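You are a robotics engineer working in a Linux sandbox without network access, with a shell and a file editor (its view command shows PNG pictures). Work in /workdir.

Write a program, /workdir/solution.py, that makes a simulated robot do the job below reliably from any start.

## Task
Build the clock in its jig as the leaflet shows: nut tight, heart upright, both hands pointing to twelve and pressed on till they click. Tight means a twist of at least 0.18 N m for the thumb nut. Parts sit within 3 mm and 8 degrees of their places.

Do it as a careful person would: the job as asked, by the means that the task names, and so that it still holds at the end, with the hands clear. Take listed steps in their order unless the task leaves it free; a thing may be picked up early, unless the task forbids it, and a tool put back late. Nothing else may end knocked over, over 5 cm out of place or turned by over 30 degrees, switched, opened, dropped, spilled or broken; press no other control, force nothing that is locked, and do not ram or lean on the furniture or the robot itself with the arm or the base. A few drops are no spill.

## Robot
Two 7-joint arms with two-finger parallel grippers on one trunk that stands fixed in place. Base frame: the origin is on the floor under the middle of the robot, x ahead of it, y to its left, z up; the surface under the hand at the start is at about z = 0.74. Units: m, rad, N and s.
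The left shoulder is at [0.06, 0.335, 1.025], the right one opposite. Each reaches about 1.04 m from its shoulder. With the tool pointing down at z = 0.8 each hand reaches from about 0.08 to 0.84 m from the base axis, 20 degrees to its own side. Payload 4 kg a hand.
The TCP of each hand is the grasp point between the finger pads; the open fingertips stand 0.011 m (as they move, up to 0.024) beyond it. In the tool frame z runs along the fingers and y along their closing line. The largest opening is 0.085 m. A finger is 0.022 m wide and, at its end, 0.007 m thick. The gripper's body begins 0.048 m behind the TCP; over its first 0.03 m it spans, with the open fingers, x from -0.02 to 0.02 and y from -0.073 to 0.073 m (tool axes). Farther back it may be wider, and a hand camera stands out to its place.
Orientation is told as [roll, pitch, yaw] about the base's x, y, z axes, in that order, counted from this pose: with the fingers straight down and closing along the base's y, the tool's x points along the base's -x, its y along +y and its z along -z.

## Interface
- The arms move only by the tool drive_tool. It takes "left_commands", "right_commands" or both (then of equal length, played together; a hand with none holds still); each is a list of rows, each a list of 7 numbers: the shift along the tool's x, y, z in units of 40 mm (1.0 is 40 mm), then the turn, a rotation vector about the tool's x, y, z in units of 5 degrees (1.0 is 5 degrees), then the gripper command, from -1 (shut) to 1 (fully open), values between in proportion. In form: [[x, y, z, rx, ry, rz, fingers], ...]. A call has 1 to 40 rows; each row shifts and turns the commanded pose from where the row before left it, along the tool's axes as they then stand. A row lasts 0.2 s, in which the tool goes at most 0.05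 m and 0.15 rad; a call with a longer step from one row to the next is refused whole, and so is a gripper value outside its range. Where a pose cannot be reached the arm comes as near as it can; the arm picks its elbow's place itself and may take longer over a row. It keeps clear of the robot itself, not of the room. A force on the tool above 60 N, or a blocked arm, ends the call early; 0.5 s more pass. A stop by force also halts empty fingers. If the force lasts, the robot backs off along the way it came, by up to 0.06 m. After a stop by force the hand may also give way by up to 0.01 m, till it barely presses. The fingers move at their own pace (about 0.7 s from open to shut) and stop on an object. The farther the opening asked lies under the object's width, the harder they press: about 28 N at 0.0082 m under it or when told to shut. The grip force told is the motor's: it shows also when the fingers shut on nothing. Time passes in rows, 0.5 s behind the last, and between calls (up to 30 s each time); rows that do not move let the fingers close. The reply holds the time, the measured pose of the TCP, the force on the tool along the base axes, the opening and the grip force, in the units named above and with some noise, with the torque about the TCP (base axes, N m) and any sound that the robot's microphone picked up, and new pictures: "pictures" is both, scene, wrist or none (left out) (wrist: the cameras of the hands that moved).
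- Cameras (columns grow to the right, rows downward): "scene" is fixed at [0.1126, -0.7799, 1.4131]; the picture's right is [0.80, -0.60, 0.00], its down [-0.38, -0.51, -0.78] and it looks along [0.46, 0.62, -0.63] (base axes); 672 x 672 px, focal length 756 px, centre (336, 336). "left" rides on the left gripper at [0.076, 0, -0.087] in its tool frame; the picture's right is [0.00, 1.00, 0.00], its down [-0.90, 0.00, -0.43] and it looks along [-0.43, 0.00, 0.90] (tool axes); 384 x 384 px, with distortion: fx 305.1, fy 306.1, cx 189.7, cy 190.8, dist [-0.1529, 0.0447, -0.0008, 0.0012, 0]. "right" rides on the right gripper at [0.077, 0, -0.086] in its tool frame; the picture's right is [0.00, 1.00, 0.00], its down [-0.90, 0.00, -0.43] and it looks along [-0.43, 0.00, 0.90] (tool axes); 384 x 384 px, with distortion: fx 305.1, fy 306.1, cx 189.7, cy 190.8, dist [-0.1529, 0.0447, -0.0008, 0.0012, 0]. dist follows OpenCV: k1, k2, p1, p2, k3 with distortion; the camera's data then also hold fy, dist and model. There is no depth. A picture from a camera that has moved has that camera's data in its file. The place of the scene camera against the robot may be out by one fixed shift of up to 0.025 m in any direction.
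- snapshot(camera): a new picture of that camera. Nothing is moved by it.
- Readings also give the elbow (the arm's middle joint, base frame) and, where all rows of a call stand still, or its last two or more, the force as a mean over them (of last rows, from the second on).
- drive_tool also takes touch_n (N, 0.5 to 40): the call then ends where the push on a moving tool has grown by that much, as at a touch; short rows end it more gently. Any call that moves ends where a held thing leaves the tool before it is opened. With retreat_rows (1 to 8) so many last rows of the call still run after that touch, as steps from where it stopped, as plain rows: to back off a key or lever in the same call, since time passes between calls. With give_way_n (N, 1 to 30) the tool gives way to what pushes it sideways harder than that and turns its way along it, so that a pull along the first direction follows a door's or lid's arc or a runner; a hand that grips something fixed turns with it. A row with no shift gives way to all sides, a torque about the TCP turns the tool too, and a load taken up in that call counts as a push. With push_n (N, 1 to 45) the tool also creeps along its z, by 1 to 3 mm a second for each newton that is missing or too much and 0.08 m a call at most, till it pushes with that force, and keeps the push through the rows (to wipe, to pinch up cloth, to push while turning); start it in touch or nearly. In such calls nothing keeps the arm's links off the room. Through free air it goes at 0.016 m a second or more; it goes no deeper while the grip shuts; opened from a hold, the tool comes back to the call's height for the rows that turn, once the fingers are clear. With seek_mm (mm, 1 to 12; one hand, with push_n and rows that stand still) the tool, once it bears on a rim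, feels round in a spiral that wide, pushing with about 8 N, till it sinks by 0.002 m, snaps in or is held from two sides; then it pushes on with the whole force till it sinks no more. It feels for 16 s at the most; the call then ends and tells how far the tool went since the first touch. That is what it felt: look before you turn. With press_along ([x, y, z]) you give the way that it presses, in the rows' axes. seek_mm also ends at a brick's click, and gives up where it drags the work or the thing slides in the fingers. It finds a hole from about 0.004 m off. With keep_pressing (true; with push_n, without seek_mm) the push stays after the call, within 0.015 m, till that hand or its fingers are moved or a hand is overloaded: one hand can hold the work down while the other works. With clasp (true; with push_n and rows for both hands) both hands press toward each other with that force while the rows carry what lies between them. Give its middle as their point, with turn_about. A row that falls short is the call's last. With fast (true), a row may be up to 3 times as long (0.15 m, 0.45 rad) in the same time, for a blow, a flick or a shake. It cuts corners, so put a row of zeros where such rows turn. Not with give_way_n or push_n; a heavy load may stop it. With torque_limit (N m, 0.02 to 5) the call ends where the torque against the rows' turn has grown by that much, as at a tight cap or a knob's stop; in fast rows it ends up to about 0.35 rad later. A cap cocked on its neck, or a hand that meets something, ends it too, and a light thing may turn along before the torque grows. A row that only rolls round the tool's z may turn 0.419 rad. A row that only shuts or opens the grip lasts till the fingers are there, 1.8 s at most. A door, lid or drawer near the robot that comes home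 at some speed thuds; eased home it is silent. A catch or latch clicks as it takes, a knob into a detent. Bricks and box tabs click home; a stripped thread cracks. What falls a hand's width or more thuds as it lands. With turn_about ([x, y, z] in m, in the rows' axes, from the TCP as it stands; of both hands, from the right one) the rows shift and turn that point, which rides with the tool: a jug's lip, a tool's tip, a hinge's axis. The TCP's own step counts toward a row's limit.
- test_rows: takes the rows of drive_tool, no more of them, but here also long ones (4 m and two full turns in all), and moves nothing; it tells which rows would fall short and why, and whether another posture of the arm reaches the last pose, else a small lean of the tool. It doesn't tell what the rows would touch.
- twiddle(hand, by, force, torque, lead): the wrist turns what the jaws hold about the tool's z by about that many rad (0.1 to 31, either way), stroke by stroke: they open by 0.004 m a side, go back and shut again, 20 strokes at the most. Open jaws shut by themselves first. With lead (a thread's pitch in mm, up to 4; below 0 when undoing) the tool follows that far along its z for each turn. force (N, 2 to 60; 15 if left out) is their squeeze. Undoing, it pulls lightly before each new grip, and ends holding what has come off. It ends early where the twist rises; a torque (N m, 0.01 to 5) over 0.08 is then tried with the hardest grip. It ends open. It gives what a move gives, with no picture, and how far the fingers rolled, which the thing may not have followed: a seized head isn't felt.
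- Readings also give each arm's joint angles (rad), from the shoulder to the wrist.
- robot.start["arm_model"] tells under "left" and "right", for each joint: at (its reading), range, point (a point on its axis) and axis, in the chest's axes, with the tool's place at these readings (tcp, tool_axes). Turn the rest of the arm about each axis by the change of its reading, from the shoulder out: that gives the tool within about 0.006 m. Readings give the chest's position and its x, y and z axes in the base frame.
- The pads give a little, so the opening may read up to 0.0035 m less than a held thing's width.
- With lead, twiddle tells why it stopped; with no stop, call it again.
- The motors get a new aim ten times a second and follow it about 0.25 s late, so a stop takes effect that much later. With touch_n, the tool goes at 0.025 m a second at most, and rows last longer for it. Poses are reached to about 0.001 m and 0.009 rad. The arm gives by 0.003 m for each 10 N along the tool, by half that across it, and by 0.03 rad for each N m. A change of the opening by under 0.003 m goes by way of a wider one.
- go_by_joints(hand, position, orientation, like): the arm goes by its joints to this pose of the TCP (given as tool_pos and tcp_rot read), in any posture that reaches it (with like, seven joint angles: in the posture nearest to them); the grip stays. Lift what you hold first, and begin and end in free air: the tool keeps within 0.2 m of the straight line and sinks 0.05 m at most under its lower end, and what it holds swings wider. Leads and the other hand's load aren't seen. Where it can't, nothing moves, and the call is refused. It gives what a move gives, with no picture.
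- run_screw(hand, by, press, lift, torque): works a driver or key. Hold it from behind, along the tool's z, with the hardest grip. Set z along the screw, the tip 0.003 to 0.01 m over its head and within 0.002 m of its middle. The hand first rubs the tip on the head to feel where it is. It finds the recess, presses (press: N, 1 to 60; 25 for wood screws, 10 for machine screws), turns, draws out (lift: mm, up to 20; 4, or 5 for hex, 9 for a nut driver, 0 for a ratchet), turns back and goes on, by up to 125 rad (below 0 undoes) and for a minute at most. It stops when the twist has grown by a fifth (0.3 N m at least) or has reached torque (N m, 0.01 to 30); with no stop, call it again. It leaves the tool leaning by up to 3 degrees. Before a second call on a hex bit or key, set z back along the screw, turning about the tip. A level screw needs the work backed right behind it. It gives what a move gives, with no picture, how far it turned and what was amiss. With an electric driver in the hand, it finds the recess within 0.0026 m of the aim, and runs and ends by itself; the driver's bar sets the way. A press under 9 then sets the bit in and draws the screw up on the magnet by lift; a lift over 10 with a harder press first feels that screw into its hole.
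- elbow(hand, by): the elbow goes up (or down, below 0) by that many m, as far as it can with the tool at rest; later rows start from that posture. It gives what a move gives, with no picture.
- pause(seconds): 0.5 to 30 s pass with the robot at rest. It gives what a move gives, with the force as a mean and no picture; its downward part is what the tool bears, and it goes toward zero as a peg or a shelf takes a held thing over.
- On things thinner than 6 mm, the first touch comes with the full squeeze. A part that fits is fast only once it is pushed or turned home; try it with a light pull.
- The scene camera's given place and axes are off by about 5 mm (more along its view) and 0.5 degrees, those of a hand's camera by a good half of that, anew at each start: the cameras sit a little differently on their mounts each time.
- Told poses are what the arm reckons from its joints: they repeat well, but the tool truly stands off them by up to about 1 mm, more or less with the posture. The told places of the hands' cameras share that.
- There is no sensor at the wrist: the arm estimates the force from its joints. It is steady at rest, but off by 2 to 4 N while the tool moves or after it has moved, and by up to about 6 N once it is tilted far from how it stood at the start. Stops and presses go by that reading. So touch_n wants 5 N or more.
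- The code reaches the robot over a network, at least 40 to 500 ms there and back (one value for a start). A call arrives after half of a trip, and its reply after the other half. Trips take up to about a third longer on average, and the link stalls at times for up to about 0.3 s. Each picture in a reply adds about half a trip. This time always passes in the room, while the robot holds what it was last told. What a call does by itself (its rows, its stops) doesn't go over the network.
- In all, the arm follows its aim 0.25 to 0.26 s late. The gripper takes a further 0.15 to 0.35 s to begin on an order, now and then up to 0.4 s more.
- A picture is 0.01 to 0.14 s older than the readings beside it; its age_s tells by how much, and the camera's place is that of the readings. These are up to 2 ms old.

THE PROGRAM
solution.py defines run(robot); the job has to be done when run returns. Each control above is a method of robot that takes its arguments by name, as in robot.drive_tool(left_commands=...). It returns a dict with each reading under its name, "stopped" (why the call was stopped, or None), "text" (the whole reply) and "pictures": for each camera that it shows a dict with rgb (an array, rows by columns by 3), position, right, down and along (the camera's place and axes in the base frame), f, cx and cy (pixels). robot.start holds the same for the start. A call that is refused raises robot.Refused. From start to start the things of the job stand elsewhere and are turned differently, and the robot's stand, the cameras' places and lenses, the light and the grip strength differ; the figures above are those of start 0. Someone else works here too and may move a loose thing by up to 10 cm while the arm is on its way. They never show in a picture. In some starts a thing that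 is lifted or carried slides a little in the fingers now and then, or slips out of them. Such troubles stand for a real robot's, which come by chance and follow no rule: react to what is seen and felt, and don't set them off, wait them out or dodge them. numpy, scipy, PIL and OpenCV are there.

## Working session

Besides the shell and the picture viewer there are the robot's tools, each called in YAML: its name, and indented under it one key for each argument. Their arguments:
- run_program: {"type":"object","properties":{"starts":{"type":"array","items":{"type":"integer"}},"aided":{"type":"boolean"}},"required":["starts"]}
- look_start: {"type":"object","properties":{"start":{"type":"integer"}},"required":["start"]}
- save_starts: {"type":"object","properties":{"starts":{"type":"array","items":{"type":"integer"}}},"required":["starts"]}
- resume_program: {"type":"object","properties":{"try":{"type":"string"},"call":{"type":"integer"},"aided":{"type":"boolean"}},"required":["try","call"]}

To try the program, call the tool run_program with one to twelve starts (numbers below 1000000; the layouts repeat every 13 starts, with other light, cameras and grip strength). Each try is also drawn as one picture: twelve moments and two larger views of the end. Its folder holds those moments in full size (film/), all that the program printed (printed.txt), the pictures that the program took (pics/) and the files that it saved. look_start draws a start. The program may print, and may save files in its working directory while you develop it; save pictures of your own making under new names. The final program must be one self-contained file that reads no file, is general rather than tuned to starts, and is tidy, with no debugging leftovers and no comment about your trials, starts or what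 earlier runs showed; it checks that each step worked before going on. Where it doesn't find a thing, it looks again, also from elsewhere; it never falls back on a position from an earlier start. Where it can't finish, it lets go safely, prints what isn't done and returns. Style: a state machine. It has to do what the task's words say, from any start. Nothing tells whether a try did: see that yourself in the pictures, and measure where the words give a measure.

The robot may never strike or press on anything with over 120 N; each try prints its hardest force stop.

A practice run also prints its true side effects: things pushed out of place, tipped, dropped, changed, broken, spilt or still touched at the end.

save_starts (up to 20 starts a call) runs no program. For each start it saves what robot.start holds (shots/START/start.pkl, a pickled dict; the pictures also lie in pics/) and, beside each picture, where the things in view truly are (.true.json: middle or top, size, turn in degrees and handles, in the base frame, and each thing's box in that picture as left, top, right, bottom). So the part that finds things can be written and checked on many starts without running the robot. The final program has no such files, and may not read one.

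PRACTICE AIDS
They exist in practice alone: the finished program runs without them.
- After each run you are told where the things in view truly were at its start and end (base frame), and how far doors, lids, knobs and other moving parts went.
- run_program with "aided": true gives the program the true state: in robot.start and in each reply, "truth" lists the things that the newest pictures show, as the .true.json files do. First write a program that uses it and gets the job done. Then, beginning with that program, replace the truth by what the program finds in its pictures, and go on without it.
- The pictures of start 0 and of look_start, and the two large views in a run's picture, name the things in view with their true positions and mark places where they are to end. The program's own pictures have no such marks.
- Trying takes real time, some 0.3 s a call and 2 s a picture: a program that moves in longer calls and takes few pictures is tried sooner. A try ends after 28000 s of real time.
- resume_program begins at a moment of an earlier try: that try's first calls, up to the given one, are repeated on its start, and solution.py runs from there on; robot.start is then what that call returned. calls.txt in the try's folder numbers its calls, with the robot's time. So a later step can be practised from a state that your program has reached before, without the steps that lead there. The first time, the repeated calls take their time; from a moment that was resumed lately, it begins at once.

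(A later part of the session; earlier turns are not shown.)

```bash
cd /workdir && cat src/30_vision.py src/35_fit.py
```

```text
# ---------------------------------------------------------------- vision

# Paints as (log red/green, log blue/green, least and most log brightness), relative to the table.
PAINTS = {
    "table": (0.0, 0.0, -0.7, 0.5), "white": (-0.25, 0.04, -0.1, 1.0), "black": (-0.21, 0.0, -3.0, -0.35),
    "wood": (-0.04, -0.36, -0.3, 0.6), "brown": (0.1, -0.21, -1.3, -0.2), "red": (0.72, 0.03, -0.9, 0.5),
    "orange": (0.27, -0.72, -0.4, 0.6), "brass": (-0.05, -0.9, -1.0, 0.5), "yellow": (-0.21, -0.95, -0.1, 0.7),
    "green": (-1.03, -0.5, -0.7, 0.5), "teal": (-1.2, 0.02, -0.7, 0.6), "blue": (-0.66, 0.5, -0.6, 0.6),
    "purple": (0.13, 0.66, -0.6, 0.6), "pink": (0.19, 0.18, -0.2, 0.7),
}
LABEL = {paint: number for number, paint in enumerate([*PAINTS, "glare"])}     # glare may hide any paint
WARM = ("orange", "brass", "yellow")
VIVID = ("red", "green", "teal", "blue", "purple", "pink")


def family(paint):
    """The labels that a paint may get."""
    return *(WARM if paint in WARM else [paint]), "glare"


def paint_cost(tones, paint):
    """How unlike a paint each tone is."""
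    red, blue, least, most = PAINTS[paint]
    light = tones[..., 2]
    depth = math.hypot(red, blue)
    c, s = (red / depth, blue / depth) if depth else (1.0, 0.0)
    along, across = 0.045 + 0.22 * depth, 0.045 + 0.07 * depth
    u, v = tones[..., 0] - red, tones[..., 1] - blue
    if paint == "black":    # its dark sides mirror the table
        u = u - np.clip(u, 0, np.clip(-0.6 - light, 0, 0.3))
    return (((c * u + s * v) / along) ** 2 + ((c * v - s * u) / across) ** 2
            + ((light - np.clip(light, least, most)) / 0.1) ** 2 + 2 * math.log(along * across / 0.045 ** 2))


@cache
def gripper_shape(opening):
    """The fingers and the palm as the hand's camera sees them, in the tool frame."""
    half, tip = opening / 2 / MM, finger_tip(opening) / MM
    pieces = [("hand", box(-22, 22, -45, 45), [-90, -47])]
    for side in (1, -1):
        pieces.append(("hand", box(-11.3, 11.3, *sorted((side * (half + 0.2), side * (half + 8.5)))), [tip - 39, tip + 0.5]))
        pieces.append(("hand", box(-9, 9, *sorted((side * (half + 5), side * (half + 16)))), [tip - 40, tip - 12]))
        pieces.append(("hand", box(-16, 16, *sorted((side * (half - 1), side * (half + 32)))), [tip - 70, tip - 33]))
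        pieces.append(("hand", box(-21, 21, *sorted((side * (half + 12), side * 78))), [tip - 90, tip - 42]))
    return Shape(*pieces)


def finger_tip(opening):
    """How far the fingertips stand beyond the TCP."""
    return float(np.interp(opening, [0.0, 0.021, 0.032, 0.043, 0.054, 0.064, 0.075, 0.085],
                           [0.0240, 0.0242, 0.0236, 0.0225, 0.0207, 0.0184, 0.0153, 0.0117]))


class View:
    """A picture of a hand's camera, with the tool's pose and the correction of the camera's mount."""

    def __init__(self, picture, tool, opening, mount):
        self.rgb = np.asarray(picture["rgb"], np.float32)
        self.size = np.array(self.rgb.shape[1::-1])
        u, _, vt = np.linalg.svd(np.array([picture["right"], picture["down"], picture["along"]], float).T)
        self.told = frame(picture["position"], u @ vt)
        self.focal = np.array([picture["f"], picture.get("fy", picture["f"])], float)
        self.centre = np.array([picture["cx"], picture["cy"]], float)
        self.distortion = np.array(picture.get("dist", np.zeros(5)), float)
        self.tool, self.gripper = tool, gripper_shape(round(opening, 4))
        self.remount(mount)

    def remount(self, mount):
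        self.pose = self.told @ frame(mount[:3], spin(mount[3:]))
        self.eye, self.masks = self.pose[:3, 3], {}
        for outdated in ("free", "labels"):
            vars(self).pop(outdated, None)

    def project(self, points):
        local = (points - self.eye) @ self.pose[:3, :3]
        flat = np.clip(local[..., :2] / np.maximum(local[..., 2:], 1e-3), -2, 2)
        x, y = flat[..., 0], flat[..., 1]
        k1, k2, p1, p2, k3 = self.distortion
        r = x * x + y * y
        gain = 1 + r * (k1 + r * (k2 + r * k3))
        return np.stack([x * gain + 2 * p1 * x * y + p2 * (r + 2 * x * x),
                         y * gain + p1 * (r + 2 * y * y) + 2 * p2 * x * y], -1) * self.focal + self.centre

    def rays(self, pixels):
        pixels = np.asarray(pixels, float)
        matrix = np.array([[self.focal[0], 0, self.centre[0]], [0, self.focal[1], self.centre[1]], [0, 0, 1]])
        flat = cv2.undistortPoints(pixels.reshape(-1, 1, 2), matrix, self.distortion).reshape(pixels.shape)
        return unit(np.concatenate([flat, np.ones_like(flat[..., :1])], -1) @ self.pose[:3, :3].T)

    def at_height(self, pixels, z):
        rays = self.rays(pixels)
        return self.eye + rays * (z - self.eye[2]) / np.minimum(rays[..., 2:], -0.05)

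    def shows(self, points, others=(), border=3):
        """Whether points lie in the picture and behind neither the gripper nor the other bodies."""
        pixels = self.project(points)
        seen = ((pixels >= border) & (pixels <= self.size - 1 - border)).all(1)
        for shape, pose in ((self.gripper, self.tool), *others):
            back = inverse(pose)
            seen &= ~shape.hides(apply(back, self.eye), apply(back, points), 0.2 * MM)
        return seen

    def silhouette(self, shape, pose, paints=None):
        mask = np.zeros(self.rgb.shape[:2], np.uint8)
        for paint, corners in zip(shape.paints, shape.corners):
            if paints is None or paint in paints:
                outline = np.int32(np.round(self.project(apply(pose, corners)) * 16))
                cv2.fillConvexPoly(mask, cv2.convexHull(outline), 1, cv2.LINE_8, 4)
        return mask > 0

    @cached_property
    def free(self):
        """The pixels that the gripper leaves free."""
        return cv2.dilate(np.uint8(self.silhouette(self.gripper, self.tool)), np.ones((5, 5))) == 0

    @property
    def smooth(self):
        return cv2.GaussianBlur(self.rgb, (0, 0), 0.7)

    @cached_property
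    def tones(self):
        """Log chroma and log brightness of each pixel, relative to the table around it."""
        level = np.log(self.smooth + 3)
        chroma = level[..., ::2] - level[..., 1:2]
        table = (np.abs(chroma - [0.26, -0.02]) < [0.16, 0.14]).all(2) & (level[..., 1] > math.log(70)) & self.free
        if table.sum() < 200:
            table = self.free
        table &= np.linalg.norm(chroma - np.median(chroma[table], 0), axis=2) < 0.07
        small = cv2.resize(np.dstack([level * table[..., None], table]).astype(np.float32), (48, 48),
                           interpolation=cv2.INTER_AREA)
        small = cv2.GaussianBlur(small, (0, 0), 5) + 0.02 * small.mean((0, 1))
        level = level - cv2.resize(small[..., :3] / (small[..., 3:] + 1e-9), tuple(map(int, self.size)))
        return np.dstack([level[..., 0] - level[..., 1], level[..., 2] - level[..., 1], level.max(2)])

    @cached_property
    def labels(self):
        labels = np.where(self.free, np.argmin([paint_cost(self.tones, paint) for paint in PAINTS], 0), -1).astype(np.int8)
        pale = np.uint8(np.isin(labels, [LABEL["wood"], LABEL["white"]]) & (self.tones[..., 2] > -0.05))
        _, patches, stats, middles = cv2.connectedComponentsWithStats(cv2.morphologyEx(pale, cv2.MORPH_OPEN, np.ones((3, 3))))
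        scale = np.linalg.norm(self.at_height(np.nan_to_num(middles), TABLE_HEIGHT) - self.eye, axis=1) / self.focal[0] / MM
        small = (stats[:, 2:4].max(1) * scale < 34) & (stats[:, cv2.CC_STAT_AREA] * scale ** 2 > 90)
        return np.where(small[patches], LABEL["glare"], labels).astype(np.int8)

    def painted(self, *paints):
        return np.isin(self.labels, [LABEL[paint] for paint in paints])

    def largest(self, *paints):
        """The middle pixel of the largest patch of these paints, if there is any."""
        count, _, stats, middles = cv2.connectedComponentsWithStats(np.uint8(self.painted(*paints)))
        return middles[1 + stats[1:, cv2.CC_STAT_AREA].argmax()] if count > 1 else None

    def mask(self, paint):
        """1 where a paint may be seen; with None, where anything is."""
        if paint not in self.masks:
            seen = self.free if paint is None else self.painted(*family(paint))
            self.masks[paint] = np.float32(seen)
        return self.masks[paint]


def find_edges(view, shape, pose, reach, others=()):
    """Search the picture across each edge of the body, up to reach pixels to either side.

    Gives the body's edge points, the edges' normals in the picture, the pixels found and their weights.
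    """
    eye = apply(inverse(pose), view.eye)
    spacing = max(1.5 * norm(eye) / view.focal[0], np.ptp(shape.points, axis=0).max() / 90)
    edge, fraction = shape.edges(eye, spacing)
    local = shape.on_edges(edge, fraction)
    seen = view.shows(apply(pose, local), others, reach + 2)
    edge, local = edge[seen], local[seen]
    if not len(edge):
        return local, np.zeros((0, 2)), np.zeros((0, 2)), np.zeros(0)
    pixels = view.project(apply(pose, local))
    step = 0.1 * MM * unit(shape.ends[edge, 1] - shape.ends[edge, 0])
    tangent = unit(view.project(apply(pose, local + step)) - pixels)
    normal = tangent[:, ::-1] * [1, -1]
    offsets = np.arange(-reach - 1.5, reach + 1.6, 0.5)
    profile = 0
    for aside in (-1, 0, 1):
        grid = np.float32(pixels[:, None] + normal[:, None] * offsets[:, None] + aside * tangent[:, None])
        profile = profile + cv2.remap(view.rgb, grid[..., 0], grid[..., 1], cv2.INTER_CUBIC) / 3
    slope = np.linalg.norm(profile[:, 4:] - profile[:, :-4], axis=2)
    before, here, after, offsets = slope[:, :-2], slope[:, 1:-1], slope[:, 2:], offsets[3:-3]
    peaks = np.where((here >= before) & (here >= after), here, 0)
    best = np.arange(len(edge)), (peaks * np.exp(-0.5 * (offsets / reach) ** 2)).argmax(1)
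    bend = np.minimum(before[best] - 2 * here[best] + after[best], -1e-6)
    offset = offsets[best[1]] + 0.5 * np.clip(0.5 * (before[best] - after[best]) / bend, -1, 1)
    return local, normal, pixels + normal * offset[:, None], np.clip((peaks[best] - 6) / 30, 0, 1)


def fit(shape, pose, views, slack, reaches=(5, 3, 2, 1.5), axes=None, others=(), mount=None, within=0.8):
    """Move a body until its edges lie on those in the views.

    slack is how far the pose may be out: mm along and degrees about the axes (the base's unless given).
    With mount, the camera's mount is fitted as well, in place. Gives the pose and the share of edges
    that agree to within so many pixels.
    """
    axes = np.eye(3) if axes is None else axes
    pivot = apply(pose, shape.middle)
    scale = np.r_[np.multiply(slack, [MM] * 3 + [DEG] * 3), np.repeat([4 * MM, 0.35 * DEG], 3) * (mount is not None)]
    loose = np.flatnonzero(scale)
    state = np.zeros(12)
    if mount is not None:
        state[6:] = mount / scale[6:]

    def moved(state):
        change = state * scale
        if mount is not None:
            for view in views:
                view.remount(change[6:])
        return frame(pivot + axes @ change[:3], spin(axes @ change[3:6])) @ frame(-pivot) @ pose

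    def misses(state):
        now = moved(state)
        return np.concatenate([((view.project(apply(now, local)) - pixels) * normal).sum(1)
                               for view, (local, normal, pixels, _) in zip(views, found)])

    for reach in reaches:
        found = [find_edges(view, shape, moved(state), reach, others) for view in views]
        strength = np.concatenate([f[3] for f in found])
        if strength.sum() < 5:
            return pose, 0.0
        miss = misses(state)
        slopes = np.array([misses(state + 1e-3 * np.eye(12)[k]) - miss for k in loose]).T / 1e-3
        step = np.zeros(len(loose))
        for _ in range(5):
            weighted = slopes.T * strength / (1 + ((miss + slopes @ step) / (0.3 * reach)) ** 2)
            step = -np.linalg.solve(weighted @ slopes + np.eye(len(loose)), weighted @ miss + state[loose])
        state[loose] += step
    agree = float(np.mean((np.abs(misses(state)) < within) * np.minimum(3 * strength, 1)))
    if mount is not None:
        mount[:] = (state * scale)[6:]
    return moved(state), agree


def likeness(view, shape, pose, window=0):
    """How well the colours of a view match a small body: the overlap, 0 to 1, and the best pixel within the window."""
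    paint = shape.paints[0]
    outlines = [view.project(apply(pose, corners)) for corners in shape.corners]
    margin = max(2, round(6 * MM * view.focal[0] / norm(view.eye - pose[:3, 3])))
    low = np.floor(np.vstack(outlines).min(0)).astype(int) - margin
    size = np.ceil(np.vstack(outlines).max(0)).astype(int) + margin - low
    centre = view.project(pose[:3, 3])
    if size.max() > view.size[0]:
        return 0.0, centre
    drawing = np.zeros(size[::-1], np.uint8)
    depth = [norm(apply(pose, corners.mean(0)) - view.eye) for corners in shape.corners]
    for index in np.argsort(depth)[::-1]:
        shade = {paint: 1, "wood": 2}.get(shape.paints[index], 3)
        cv2.fillConvexPoly(drawing, cv2.convexHull(np.int32((outlines[index] - low) * 16)), shade, cv2.LINE_8, 4)
    around = (cv2.distanceTransform(np.uint8(drawing == 0), cv2.DIST_L2, 3) <= margin) & (drawing == 0)
    shift = np.float32([[1, 0, window - low[0]], [0, 1, window - low[1]]])
    own, wood, free = (cv2.warpAffine(mask, shift, tuple(map(int, size + 2 * window)))
                       for mask in (view.mask(paint), view.mask("wood"), view.mask(None)))

    def count(mask, region):
        return cv2.matchTemplate(mask, np.float32(region), cv2.TM_CCORR)

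    hit = count(own, drawing == 1) + count(wood, drawing == 2) + count(free - own, drawing == 3)
    total = np.maximum(count(free, drawing > 0), 0.5 * (drawing > 0).sum()) + count(own, around)
    _, best, _, place = cv2.minMaxLoc(hit / (total + 1e-6))
    return best, centre + place - window


def rested(shape, turn, x, y, z):
    """The pose in which a body, so turned, lies on height z with its first piece over (x, y)."""
    middle = turn @ shape.middle
    return frame((x - middle[0], y - middle[1], z - (shape.points @ turn[2]).min()), turn)


def search_pose(part, views, spot, floors):
    """Find how a part lies near a spot, on one of the floors, from views of which the first looks down.

    Gives the pose, the likeness of the colours and the share of edges that agree.
    """
    shape, top = part.shape, views[0]
    window = round((8 * MM + 0.5 * np.ptp(shape.points, axis=0).max()) * top.focal[0] / (top.eye[2] - floors[0]))
    trials = []
    for rest in part.rests:
        period = part.period if abs(rest[2, 2]) > 0.99 else TURN
        for yaw in np.arange(0, max(period, 1e-3) - 1e-6, 12 * DEG):
            pose = rested(shape, spin(Z * yaw) @ rest, *spot, np.mean(floors))
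            trials.append((*likeness(top, shape, pose, window=window), pose))
    ranked = sorted(trials, key=lambda trial: -trial[0])[:40]
    trials = []
    for (score, pixel, pose), floor in itertools.product(ranked, floors):
        pose = frame(top.at_height(pixel, pose[2, 3] + floor - np.mean(floors)), pose[:3, :3])
        trials.append((score + sum(likeness(view, shape, pose, window=2)[0] for view in views[1:]), pose))
    trials.sort(key=lambda trial: -trial[0])
    results, tried = [], []
    for _, pose in trials:
        if len(tried) < 5 and all(part.difference(pose, other) > 28 * DEG for other in tried):
            tried.append(pose)
            pose, agree = settle(part, pose, views)
            score = np.mean([likeness(view, shape, pose)[0] for view in views])
            results.append((score + 0.3 * agree + 0.02 * (lean(pose) < DEG), pose, score, agree))
    _, pose, score, agree = max(results, key=lambda result: result[0])
    gap = min((apply(pose, shape.points)[:, 2].min() - floor for floor in floors), key=abs)
    if abs(gap) < 4.5 * MM:
        pose, _ = fit(shape, frame(-gap * Z) @ pose, [top], (2, 2, 0, 0, 0, 0), (3, 2, 1.5))
    return pose, score, agree


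def settle(part, pose, views):
    """Fit a resting part freely, then set it exactly level where it nearly is."""
    twist = 12 if part.period else 0
    pose, agree = fit(part.shape, pose, views, (3, 3, 2, 8, 8, twist), (4, 3, 2, 1.5), axes=None if twist else pose[:3, :3])
    for level in (0, 90 * DEG, 180 * DEG):
        if abs(lean(pose) - level) < 9 * DEG:
            middle = apply(pose, part.shape.middle)
            turn = spin(unit(np.cross(Z, pose[:3, 2])) * (level - lean(pose)))
            pose = frame(middle, turn) @ frame(-middle) @ pose
            pose, agree = fit(part.shape, pose, views, (2, 2, 1, 0, 0, 8), (2, 1.5))
    return pose, agree


def turned_to_holes(pose, views):
    """Turn a dial till its holes, the one for the pin too, lie on the darkest places of the views."""
    disc = np.vstack([ring(1.8, corners=6), [0, 0]])
    holes = np.array([hour_place(hour) for hour in range(12)] + [[-46, 0]] * 3)
    points = np.c_[(holes[:, None] + disc).reshape(-1, 2), np.full(len(holes) * len(disc), 10)] * MM
    poses = [pose @ upright(0, 0, 0, yaw) for yaw in np.arange(360) * DEG]
    places = np.array([apply(turned, points) for turned in poses])
    darkness = 0
    for view in views:
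        pixels = np.float32(view.project(places))
        dark = np.float32(np.clip(-view.tones[..., 2], 0, 0.8) * view.free)
        darkness = darkness + cv2.remap(dark, pixels[..., 0], pixels[..., 1], cv2.INTER_LINEAR).sum(1)
    return poses[darkness.argmax()]


def fit_dial(start, views, mount=None, tilt=0):
    """The pose of a dial that lies about as at the start, level unless some tilt is allowed, and the agreement."""
    slack = (12, 12, 1 + tilt, tilt, tilt, 0)
    pose, _ = fit(PLAIN_DIAL, start, views, slack, (16, 12, 8, 5, 3, 2), mount=mount)
    return fit(DIAL, turned_to_holes(pose, views), views, (3, 3, 1, tilt / 4, tilt / 4, 2), (4, 3, 2, 1.5), mount=mount)


def search_dial(views, spot):
    """The pose of the dial, lying on the table near a spot or propped on something, and the agreement."""
    hubs, best = [views[0].largest(*WARM), views[0].project(spot + 19 * MM * Z)], (None, 0.0)
    starts = [(0, np.eye(3)), *itertools.product((14, 28, 44), tipped(range(0, 360, 60), (0, 13)))]
    for (height, turn), hub in itertools.product(starts, [hub for hub in hubs if hub is not None]):
        start = frame(views[0].at_height(hub, spot[2] + (height + 19) * MM), turn) @ frame(-19 * MM * Z)
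        best = max(best, fit_dial(start, views, tilt=8 if height else 0), key=lambda result: result[1])
        if best[1] > 0.8:
            break
    return best


def find_leaflet(jig, views):
    """The pose of the leaflet behind the jig: its foot by its edge, its sides by where its stand hides the table."""
    pose, _ = fit(LEAFLET, jig @ LEAFLET_FROM_JIG, views, (10, 0, 0, 0, 0, 2), (14, 10, 6, 3))
    slopes = [length * MM * way for length in range(4, 64, 4) for way in (pose[:3, 0], np.cross(pose[:3, 1], Z))]
    shifts, bare = np.arange(-60, 61) * MM, []
    for half in (207 * MM, 213 * MM):
        points = pose[:3, 3] + slopes + (shifts[:, None, None, None] + [[[-half]], [[half]]]) * pose[:3, 1]
        pixels = [np.float32(view.project(points.reshape(len(shifts), -1, 3))) for view in views]
        bare.append(sum(cv2.remap(np.uint8(view.painted("table")), *seen.transpose(2, 0, 1), cv2.INTER_NEAREST).sum(1)
                        for view, seen in zip(views, pixels)))
    return frame(shifts[np.argmax(bare[1] - 2.0 * bare[0])] * pose[:3, 1]) @ pose


def has_paint(views, part, pose):
    """Whether the views show the part's own paint on it, where there is least glare; brass passes for any warm paint."""
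    tones, dazzled = [], []
    for view in views:
        own, other = (view.silhouette(part.shape, pose, paints) for paints in ({part.paint}, set(part.shape.paints) - {part.paint}))
        inside = cv2.erode(np.uint8(own & ~other & view.free), np.ones((5, 5))) > 0
        tones += list(view.tones[inside])
        dazzled += list(view.smooth[inside].max(1) > 247)
    tones = [tone for tone, lost in zip(tones, dazzled) if not lost] if dazzled.count(False) > 30 else tones
    vivid = sorted(tones, key=lambda tone: norm(tone[:2]))[len(tones) // 2:]
    tone = np.median(vivid, axis=0) if vivid else np.zeros(3)
    paint = min(set(PAINTS) - {"brass"}, key=lambda paint: paint_cost(tone, paint))
    return paint == part.paint or part.paint == "brass" and paint in WARM


def find_gripped(part, pose, view, others):
    """Where the closing fingers have shoved a part that lay so, and the agreement; a hand may swing on its hub."""
    slack = (1.5, 1.5, 0, 0, 0, 4 * bool(part.period))
    return max((fit(part.shape, pose @ upright(0, 0, 0, swing * DEG), [view], slack, (4, 3, 2), others=others, within=1.4)
                for swing in ((0, -7, 7, -14, 14) if part.kind == "hand" else (0,))), key=lambda result: result[1])


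def find_hold(part, hold, view):
    """How a part sits in the fingers now: its pose in the tool frame, and the agreement.

    It is taken to sit as it was gripped unless the view shows clearly that it has slid down or turned.
    """
    shape, held = part.shape, view.tool @ hold
    axes, pivot = spin(Z * (azimuth(view.tool[:3, 1]) - 90 * DEG)), apply(held, shape.middle)
    large, twisty = part.kind in ("movement", "dial"), part.kind in ("dial", "hand") or shape is HEART

    def rated(pose, agree, bonus):
        alike = 0.0 if part.kind == "dial" else likeness(view, shape, pose)[0]
        return agree + alike + bonus, pose, max(agree, 0.7 * alike)

    pose, agree = fit(shape, held, [view], (0.6, 1, 0.5, 0, 1, 2 * twisty), (4, 3, 2), axes=axes, within=1.4)
    results = [rated(pose, agree, 0.15 - 0.1 * max(0.0, norm(apply(pose, shape.middle) - pivot) / MM - 2.2))]
    pitches = (0, -10, 10, -30, 30, -60, 60) if part.kind == "peg" else (0, -10, 10)
    for sink, pitch, twist in itertools.product((0, 4, 8, 12), pitches, (0, -11, 11) if twisty else (0,)):
        turn = spin(axes[:, 1] * pitch * DEG) @ spin(held[:3, 2] * twist * DEG)
        start = frame(pivot - sink * MM * Z, turn) @ frame(-pivot) @ held
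        slack = (1 if large or abs(pitch) > 10 else 0.1, 1, 3, large, 5 if large or pitch else 0, 6 * twisty)
        pose, agree = fit(shape, start, [view], slack, (10, 6, 3, 2, 2), axes=axes, within=1.4)
        sunk, turned = pivot[2] - apply(pose, shape.middle)[2], part.difference(pose, held)
        if sunk > -(2 + abs(pitch) / 10) * MM and turned < (abs(pitch) + 20) * DEG and (sunk > 2.5 * MM or turned > 4 * DEG):
            results.append(rated(pose, agree, -0.06 * bool(pitch)))
    _, pose, agree = max(results, key=lambda result: result[0])
    return inverse(view.tool) @ pose, agree
```

```bash
cd /workdir && cat src/40_bench.py src/60_plan.py
```

```text
# ---------------------------------------------------------------- the table

class Bench:
    """A map of the paints on the table in 1 mm cells, and the bodies known to stand on it."""

    CORNER, CELLS = np.array([0.15, -0.9]), np.array([1000, 1600])
    PLANE = 12 * MM         # height at which pictures are laid on the map
    LOOSE = 25 * MM         # no small loose part is taller
    TALL = 65 * MM          # nor is the movement, or a dial that is propped on something
    FLAT = 14 * MM          # no loose wooden plate is taller

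    def __init__(self, top):
        self.top = top
        self.jig = self.leaflet = None
        self.built = {}     # the pose of each part that is in the clock
        self.tallest = self.TALL
        self.wipe()

    def wipe(self):
        self.labels = np.full(self.CELLS, -1, np.int8)
        self.slant = np.full(self.CELLS, np.inf, np.float32)
        self.distances = None

    def cell(self, points):
        cells = np.clip(np.round((np.asarray(points)[..., :2] - self.CORNER) / MM).astype(int), 0, self.CELLS - 1)
        return cells[..., 0], cells[..., 1]

    def place(self, cells):
        return self.CORNER + np.asarray(cells) * MM

    def bodies(self, but=None):
        """The jig and the parts in it, as shapes with poses."""
        return [(JIG, self.jig)] + [(part.shape, pose) for part, pose in self.built.items() if part is not but]

    def add(self, view, without=(), carried=(), grace=0.35):
        """Lay a view on the map where it looks down about as steeply as the one before.

        The clock is drawn as plain wood, the bodies to go without as table, and those carried not at all.
        """
        labels = view.labels.copy()

        def cover(shape, pose, label, paints=None, spared=()):
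            mask = cv2.dilate(np.uint8(view.silhouette(shape, pose, paints)), np.ones((7, 7))) > 0
            labels[mask & view.free & ~view.painted(*spared)] = label

        if self.leaflet is not None:
            cover(LEAFLET, self.leaflet, -1)
            for shape, pose in self.bodies():
                cover(shape, pose, LABEL["wood"], set(shape.paints) - {"wood"}, VIVID * (shape is MOVEMENT))
        for bodies, label in ((without, LABEL["table"]), (carried, -1)):
            for shape, pose in bodies:
                cover(shape, pose, label)
        height = view.eye[2] - self.top - self.PLANE
        (i0, i1), (j0, j1) = self.cell(view.eye + np.array([[-0.8], [0.8]]) * height)
        grid = self.place(np.stack(np.mgrid[i0:i1 + 1, j0:j1 + 1], -1))
        pixels = np.float32(view.project(np.dstack([grid, np.full(grid.shape[:2], self.top + self.PLANE)])))
        seen = cv2.remap(np.float32(labels), pixels[..., 0], pixels[..., 1], cv2.INTER_NEAREST, borderValue=-1)
        slant = np.linalg.norm(grid - view.eye[:2], axis=2) / height
        window = np.s_[i0:i1 + 1, j0:j1 + 1]
        newer = (seen >= 0) & (slant < np.minimum(self.slant[window] + grace, 0.8))
        self.labels[window][newer], self.slant[window][newer] = seen[newer], slant[newer]
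        self.distances = None

    def draw(self, shape, pose, paint):
        """Paint a body's place on the map, with a margin."""
        mask = np.zeros(self.CELLS, np.uint8)
        for corners in shape.corners:
            cv2.fillConvexPoly(mask, cv2.convexHull(np.int32(np.c_[self.cell(apply(pose, corners))][:, ::-1])), 1)
        self.labels[cv2.dilate(mask, np.ones((13, 13))) > 0] = LABEL[paint]
        self.distances = None

    def painted(self, *paints):
        return np.uint8(np.isin(self.labels, [LABEL[paint] for paint in paints]))

    def find_plate(self, shape, period):
        """Where the map best shows a large wooden body standing free: (score, pose)."""
        step, reach = 4, 30
        wood, table, white, yellow = (cv2.resize(np.float32(self.painted(*paints)), None, fx=1 / step, fy=1 / step,
                                                 interpolation=cv2.INTER_AREA)
                                      for paints in (("wood",), ("table",), family("white"), WARM))
        best = (-1.0, None)
        for yaw in np.arange(-period / 2, period / 2 + 1e-6, 4 * DEG):
            drawing = np.zeros((2 * reach + 1,) * 2, np.uint8)
            for paint, corners in zip(shape.paints, shape.corners):
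                outline = (corners @ spin(Z * yaw).T)[:, 1::-1] / (step * MM) + reach
                shade = {"wood": 1, "white": 2, "yellow": 3}.get(paint, 1)
                cv2.fillConvexPoly(drawing, cv2.convexHull(np.int32(outline * 16)), shade, cv2.LINE_8, 4)
            around = (cv2.dilate(drawing, np.ones((7, 7))) > 0) & (drawing == 0)
            terms = [(wood, drawing == 1, 2.0), (white, drawing == 2, 0.5), (yellow, drawing == 3, 0.5), (table, around, 1.0)]
            terms = [term for term in terms if term[1].any()]
            score = sum(cv2.filter2D(mask, -1, np.float32(region) * weight / region.sum()) for mask, region, weight in terms)
            _, peak, _, (j, i) = cv2.minMaxLoc(score / sum(term[2] for term in terms))
            if peak > best[0]:
                best = peak, upright(*self.place((np.array([i, j]) + 0.5) * step), self.top, yaw)
        return best

    def spots(self, part):
        """Places where the map shows the part's paint, those most like it first."""
        mask = self.painted(*family(part.paint))
        mask |= cv2.morphologyEx(mask, cv2.MORPH_CLOSE, np.ones((13, 13))) & self.painted("wood")     # an upturned stem
        mask = cv2.morphologyEx(mask, cv2.MORPH_OPEN, np.ones((2, 2) if part.kind == "hand" else (5, 5)))
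        count, blobs, stats, middles = cv2.connectedComponentsWithStats(mask)
        size = np.ptp(part.shape.points[:, :2], axis=0).max() / MM
        found = []
        for number in range(1, count):
            j, i, width, height, area = stats[number]
            window = np.s_[max(i - 8, 0):i + height + 8, max(j - 8, 0):j + width + 8]
            blob, labels = blobs[window] == number, self.labels[window]
            beside = labels[(cv2.dilate(np.uint8(blob), np.ones((13, 13))) > 0) & ~blob & (labels >= 0)]
            if not 60 < area < 9000 or not len(beside) or np.mean(beside == LABEL["table"]) < 0.2 > np.mean(beside == LABEL["wood"]):
                continue
            length = 2 * cv2.minEnclosingCircle(np.float32(np.argwhere(blob)))[1]
            doubt = abs(math.log(length / (size + 5))) + 0.3 * (1 - np.mean(labels[blob] == LABEL[part.paint]))
            if doubt < 0.75:
                found.append((doubt + 0.3 * np.mean(beside != LABEL["table"]), self.place(middles[number][::-1])))
        return [place for _, place in sorted(found, key=lambda spot: spot[0])]

    def floors(self, spot):
        """Heights of the surfaces on which something near a spot may lie."""
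        i, j = self.cell(spot)
        off_centre = norm(spot - self.jig[:2, 3]) / MM
        if off_centre < 100 and len(self.built) >= 2:
            heights = [36.3] + [45.6] * int(off_centre < 35) + [0] * int(off_centre > 90)
        elif off_centre < 105:
            heights = [0, 10, 20, 26]
        else:
            wood = np.mean(self.labels[max(i - 25, 0):i + 26, max(j - 25, 0):j + 26] == LABEL["wood"])
            heights = [0] + [10, 14] * int(wood > 0.25)
        return [self.top + height * MM for height in heights]

    def room(self):
        """Distance of each cell from the loose parts, and from flat wooden things."""
        if self.distances is None:
            loose = np.uint8((self.labels > LABEL["white"]) & (self.labels != LABEL["wood"]))
            flat = cv2.circle(self.painted("wood"), tuple(map(int, self.cell(self.jig[:2, 3])))[::-1], 125, 0, -1)
            self.distances = [cv2.distanceTransform(1 - cv2.morphologyEx(mask, cv2.MORPH_OPEN, np.ones((4, 4))),
                                                    cv2.DIST_L2, 5) * MM for mask in (loose, flat)]
        return self.distances

    def open_spots(self, radius, near, shoulder):
        """Places in the open and in easy reach of a shoulder, for something of that radius: (cost, place)."""
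        other = cv2.morphologyEx(1 - self.painted("table"), cv2.MORPH_OPEN, np.ones((5, 5)))
        places = np.mgrid[0.36:0.74:0.01, -0.62:0.2:0.01].reshape(2, -1).T
        room = np.minimum(cv2.distanceTransform(1 - other, cv2.DIST_L2, 5)[self.cell(places)] * MM,
                          np.linalg.norm(places - self.jig[:2, 3], axis=1) - 0.11) - radius
        cost = (20 * np.maximum(0.06 - room, 0) + 200 * np.maximum(0.02 - room, 0) + 1.5 * np.linalg.norm(places - near, axis=1)
                + 30 * np.maximum(np.abs(np.linalg.norm(places - shoulder[:2], axis=1) - 0.53) - 0.1, 0))
        spots = []
        for _ in range(6):
            spots.append((cost.min(), places[cost.argmin()]))
            cost = np.where(np.linalg.norm(places - spots[-1][1], axis=1) < 0.08, np.inf, cost)
        return spots

    def clearance(self, points, enough):
        """How near the points come to anything on the table; a gap that is enough counts as wide
        toward the table and toward bodies whose place is known well."""
        height, cells = points[:, 2] - self.top, self.cell(points)
        gap = height.min()
        for shape, pose in self.bodies():
            local = apply(inverse(pose), points)
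            near = ((local > shape.points.min(0) - 0.01) & (local < shape.points.max(0) + 0.01)).all(1)
            if near.any():
                gap = min(gap, shape.gaps(local[near]).min())
        loose, flat = self.room()
        return min(gap * 0.008 / enough, np.maximum(loose[cells], height - self.LOOSE).min(),
                   np.maximum(flat[cells], (height - self.FLAT) * 0.008 / enough).min(),
                   BEHIND_LEAFLET.gaps(apply(inverse(self.leaflet), points)).min() - 0.004)

    def headroom(self, points):
        """How far the points are above everything, taken broadly, and from the leaflet."""
        if self.jig is None:
            return points[:, 2].min() - self.top - 0.2
        skyline = np.full(len(points), self.top + self.tallest)
        for shape, pose in self.bodies():
            near = np.linalg.norm(points[:, :2] - pose[:2, 3], axis=1) < shape.radius + 0.025
            skyline[near] = np.maximum(skyline[near], pose[2, 3] + shape.points[:, 2].max())
        return min((points[:, 2] - skyline).min(), BEHIND_LEAFLET.gaps(apply(inverse(self.leaflet), points)).min())


# ---------------------------------------------------------------- planning

PAD = 11 * MM               # half the width of a finger
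ABOVE_FLOOR = 1.6 * MM      # the fingertips stay so far above what lies under them
TILTS = np.array([-35, -25, -12, 0, 12, 22, 32, 38, 45, 55, 65]) * DEG


@dataclass
class Move:
    """How a part is to be taken and where it is to be put."""

    cost: float
    arm: Arm
    grip: Grip
    grasp: np.ndarray       # the stance in which the fingers close
    hold: np.ndarray        # the part's pose in the tool frame
    width: float
    put_tilt: float
    final: bool             # whether it goes to its seat or onto the table
    opening: float = WIDE
    put: np.ndarray = None  # the stance in which the fingers open again
    crowding: float = 0.0   # how much of the cost is due to things near the part


def closing_yaws(grip, pose):
    """Yaws of the tool whose closing line crosses a part as the grip wants it."""
    if grip.angle is not None:
        lines = [pose[:3, :3] @ heading(grip.angle * DEG)]
    elif abs(pose[2, 2]) > 0.997:
        lines = [heading(angle * DEG) for angle in range(0, 180, 15)]
    else:
        lines = [unit(np.cross(Z, pose[:3, 2]))]
    return [azimuth(line) + side * 90 * DEG for line in lines if abs(line[2]) < 0.3 for side in (1, -1)]


def upright_tilt(turn):
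    """The tool's tilt at which a part, so turned in the tool frame, stands upright."""
    return math.atan2(turn[0, 2], -turn[2, 2])


def pad_places(part, grip, turn, tilt, put_tilt, final):
    """Ways to set the pads on a part that is so turned in the tool frame: (cost, its origin there, its width).

    The fingertips keep off what lies under them when it is taken, and when it is seated or stood up.
    """
    low, high = part.span(grip, turn)
    touch = np.c_[np.tile(grip.anchor, (24, 1)), np.linspace(*grip.band, 24)] * MM @ turn.T
    middle = touch.mean(0)
    floors = []
    for angle, putting in [(tilt, False), (put_tilt, True)][:1 + (final or part.kind == "peg")]:
        up = [math.sin(angle), 0, -math.cos(angle)] @ turn
        sunk = final if putting else up[2] > 0.99
        under = grip.band[0] * MM if sunk else (part.shape.points @ up).min()
        floors.append((math.sin(angle), math.cos(angle), under + ABOVE_FLOOR))
    for offset in (0, -3, 3, -6, 6, -8, 8):
        x = middle[0] + offset * MM
        tip = min(middle[2] + 9 * MM, *((x * s - PAD * abs(s) - floor) / c for s, c, floor in floors))
        share, rim = (np.mean((np.abs(touch[:, 0] - x) < PAD - margin) & (touch[:, 2] < tip)) for margin in (2 * MM, 0))
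        firm = share * np.ptp(grip.band) > (5 if final else 4)
        if firm or not final and rim * np.ptp(grip.band) > 3.5:     # a corner of the pads will do in a tight place
            origin = np.array([-x, -(low + high) / 2, finger_tip(high - low) - tip])
            yield 2.5 * max(0, 0.85 - share) + 0.04 * abs(offset) + 1.5 * (not grip.seats) + 4 * (not firm), origin, high - low


def placing(arm, hold, goal, yaw, tilt):
    """The stance of that yaw and tilt which brings the origin of a held part to a point."""
    tool = tool_pose([0, 0, 0, yaw, tilt])
    tool[:3, 3] = goal - tool[:3, :3] @ hold[:3, 3]
    return arm.stance_of(tool)


def seatings(arm, part, hold, seat):
    """All stances that bring a held part to its seat."""
    tilt = upright_tilt(hold)
    yaw = azimuth(seat[:3, 0]) - azimuth((tool_pose([0, 0, 0, 0, tilt]) @ hold)[:3, 0])
    return [placing(arm, hold, seat[:3, 3], yaw + turn, tilt) for turn in np.arange(0, TURN - 0.01, part.period or 15 * DEG)]


def effort(arm, stance):
    """The cost of working in a stance; infinite if it, or the way up from it, is out of reach."""
    strain = max(arm.strain(stance), arm.strain(raised(stance, 0.06)))
    twist = stance[3] - azimuth(stance[:3] - arm.shoulder) - arm.sign * 180 * DEG
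    return 1.5 * strain ** 2 + 0.06 * twist ** 2 + 0.6 * stance[4] ** 2 if strain < 0.97 else math.inf


class Planner:
    """Chooses the arm and the stances with which a part is taken and put."""

    def __init__(self, arms, bench):
        self.arms, self.bench = arms, bench
        self.failed = []    # stances in which taking something went wrong

    def crowding(self, stance, opening):
        """The cost of the hand's nearness to other things in a stance."""
        gap = self.bench.clearance(apply(tool_pose(raised(stance, 2.5 * MM)), hand_points(round(opening, 3))), 3.5 * MM)
        return 0.0 if gap > 0.008 else 12 * ((0.008 - gap) / 0.008) ** 4

    def grasps(self, part, pose, final):
        """The ways to take a part, as moves that have no end yet."""
        for grip in part.grips:
            for yaw, tilt in itertools.product(closing_yaws(grip, pose) if grip.seats or not final else (), TILTS):
                axes = tool_pose([0, 0, 0, yaw, tilt])[:3, :3]
                turn = axes.T @ pose[:3, :3]
                for more, put_tilt in self.put_tilts(part, turn, final):
                    for cost, origin, width in pad_places(part, grip, turn, tilt, put_tilt, final):
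                        for arm in self.arms:
                            grasp = arm.stance_of(frame(pose[:3, 3] - axes @ origin, axes))
                            again = sum(norm(grasp[:2] - old[:2]) < 0.02 and norm(wrap(grasp[3:] - old[3:])) < 0.3
                                        for old in self.failed)
                            yield Move(cost + more + effort(arm, grasp) + arm.shyness + 2 * again,
                                       arm, grip, grasp, frame(origin, turn), width, put_tilt, final)

    @staticmethod
    def put_tilts(part, turn, final):
        """Tilts with which a part, so turned in the tool frame, may be put, and the cost of what is then left to do."""
        standing = upright_tilt(turn)
        if final:
            return [(0, standing)] if part.tilts[0] - 5 < standing / DEG < part.tilts[1] + 5 else []
        options = []
        for cost, wanted, basin in ((0, standing, part.basin), (4, standing + 90 * DEG, 12), (4, standing - 90 * DEG, 12)):
            tilt = np.clip(wrap(wanted), TILTS[0] - 3 * DEG, TILTS[-1])
            if abs(wrap(wanted - tilt)) < basin * DEG:
                options.append((cost + 2 * abs(wrap(wanted - tilt)), tilt))
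        return options

    def table_puts(self, part, move, spots):
        """Stances that set a held part down at one of the spots, with their costs."""
        arm, hand = move.arm, hand_points(round(move.width + 6 * MM, 3))
        for yaw in np.arange(12) * 30 * DEG:
            tool = tool_pose([0, 0, 0, yaw, move.put_tilt])
            pose = tool @ move.hold
            fall = max(0.0, apply(pose, part.shape.points)[:, 2].min() - apply(tool, hand)[:, 2].min() + MM)
            for cost, spot in spots if fall < (MM if part.kind == "peg" else 15 * MM) else ():
                goal = rested(part.shape, pose[:3, :3], *spot, self.bench.top + fall)
                stance = placing(arm, move.hold, goal[:3, 3], yaw, move.put_tilt)
                bearing = azimuth(goal[:3, 3] - self.arms[0].shoulder)
                if lean(goal) > 60 * DEG:
                    cost += 2 * wrap(azimuth(-goal[:3, 2]) - bearing) ** 2
                elif part.kind in ("movement", "hand"):
                    cost += 0.3 * wrap(azimuth(goal[:3, 0]) - bearing) ** 2
                yield cost + effort(arm, stance) + 50 * fall, stance

    def best_put(self, move, puts, limit):
        """The cheapest of the puts with the room for the hand counted in, if it costs less than the limit."""
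        best = None
        for cost, put in sorted(puts, key=lambda option: option[0]):
            if cost >= limit:
                break
            cost += self.crowding(put, move.width + 6 * MM)
            if cost < limit:
                best, limit = (cost, put), cost - 0.05
        return best

    def cheapest(self, part, moves, puts, limit):
        best = None
        for move in sorted(moves, key=lambda move: move.cost):
            if move.cost >= limit:
                break
            move.crowding, move.opening = min((self.crowding(move.grasp, opening) + extra, opening) for opening, extra in
                                              ((min(move.width + 9 * MM, WIDE), 0.0), (move.width + 5 * MM, 0.3)))
            move.cost += move.crowding
            if move.cost >= limit or any(gripper_shape(round(opening, 3)).gaps(apply(move.hold, part.shape.wire)).min() < gap
                                         for opening, gap in ((move.opening, MM), (move.width + 3 * MM, 0))):
                continue
            if option := self.best_put(move, puts(move), limit - move.cost):
                move.cost, move.put = move.cost + option[0], option[1]
                best, limit = move, move.cost - 0.1
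        return best

    def to_seat(self, part, pose, seat, limit):
        """The best way to bring a part straight to its seat, if there is one."""
        def puts(move):
            return [(effort(move.arm, stance), stance) for stance in seatings(move.arm, part, move.hold, seat)]

        return self.cheapest(part, self.grasps(part, pose, True), puts, limit)

    def to_table(self, part, pose, limit):
        """The best way to set a part down in the open, nearer to upright or handier than it lies now."""
        spots = self.bench.open_spots(part.shape.radius, pose[:2, 3], self.arms[0].shoulder)
        return self.cheapest(part, self.grasps(part, pose, False), lambda move: self.table_puts(part, move, spots), limit)

    def unload(self, part, move):
        """The best stance in which to set down a part that is in the hand, if there is one."""
        move.put_tilt = np.clip(upright_tilt(move.hold), TILTS[0], TILTS[-1])
        spots = self.bench.open_spots(part.shape.radius, move.arm.stance[:2], self.arms[0].shoulder)
        option = self.best_put(move, self.table_puts(part, move, spots), 50)
        return option and option[1]
```

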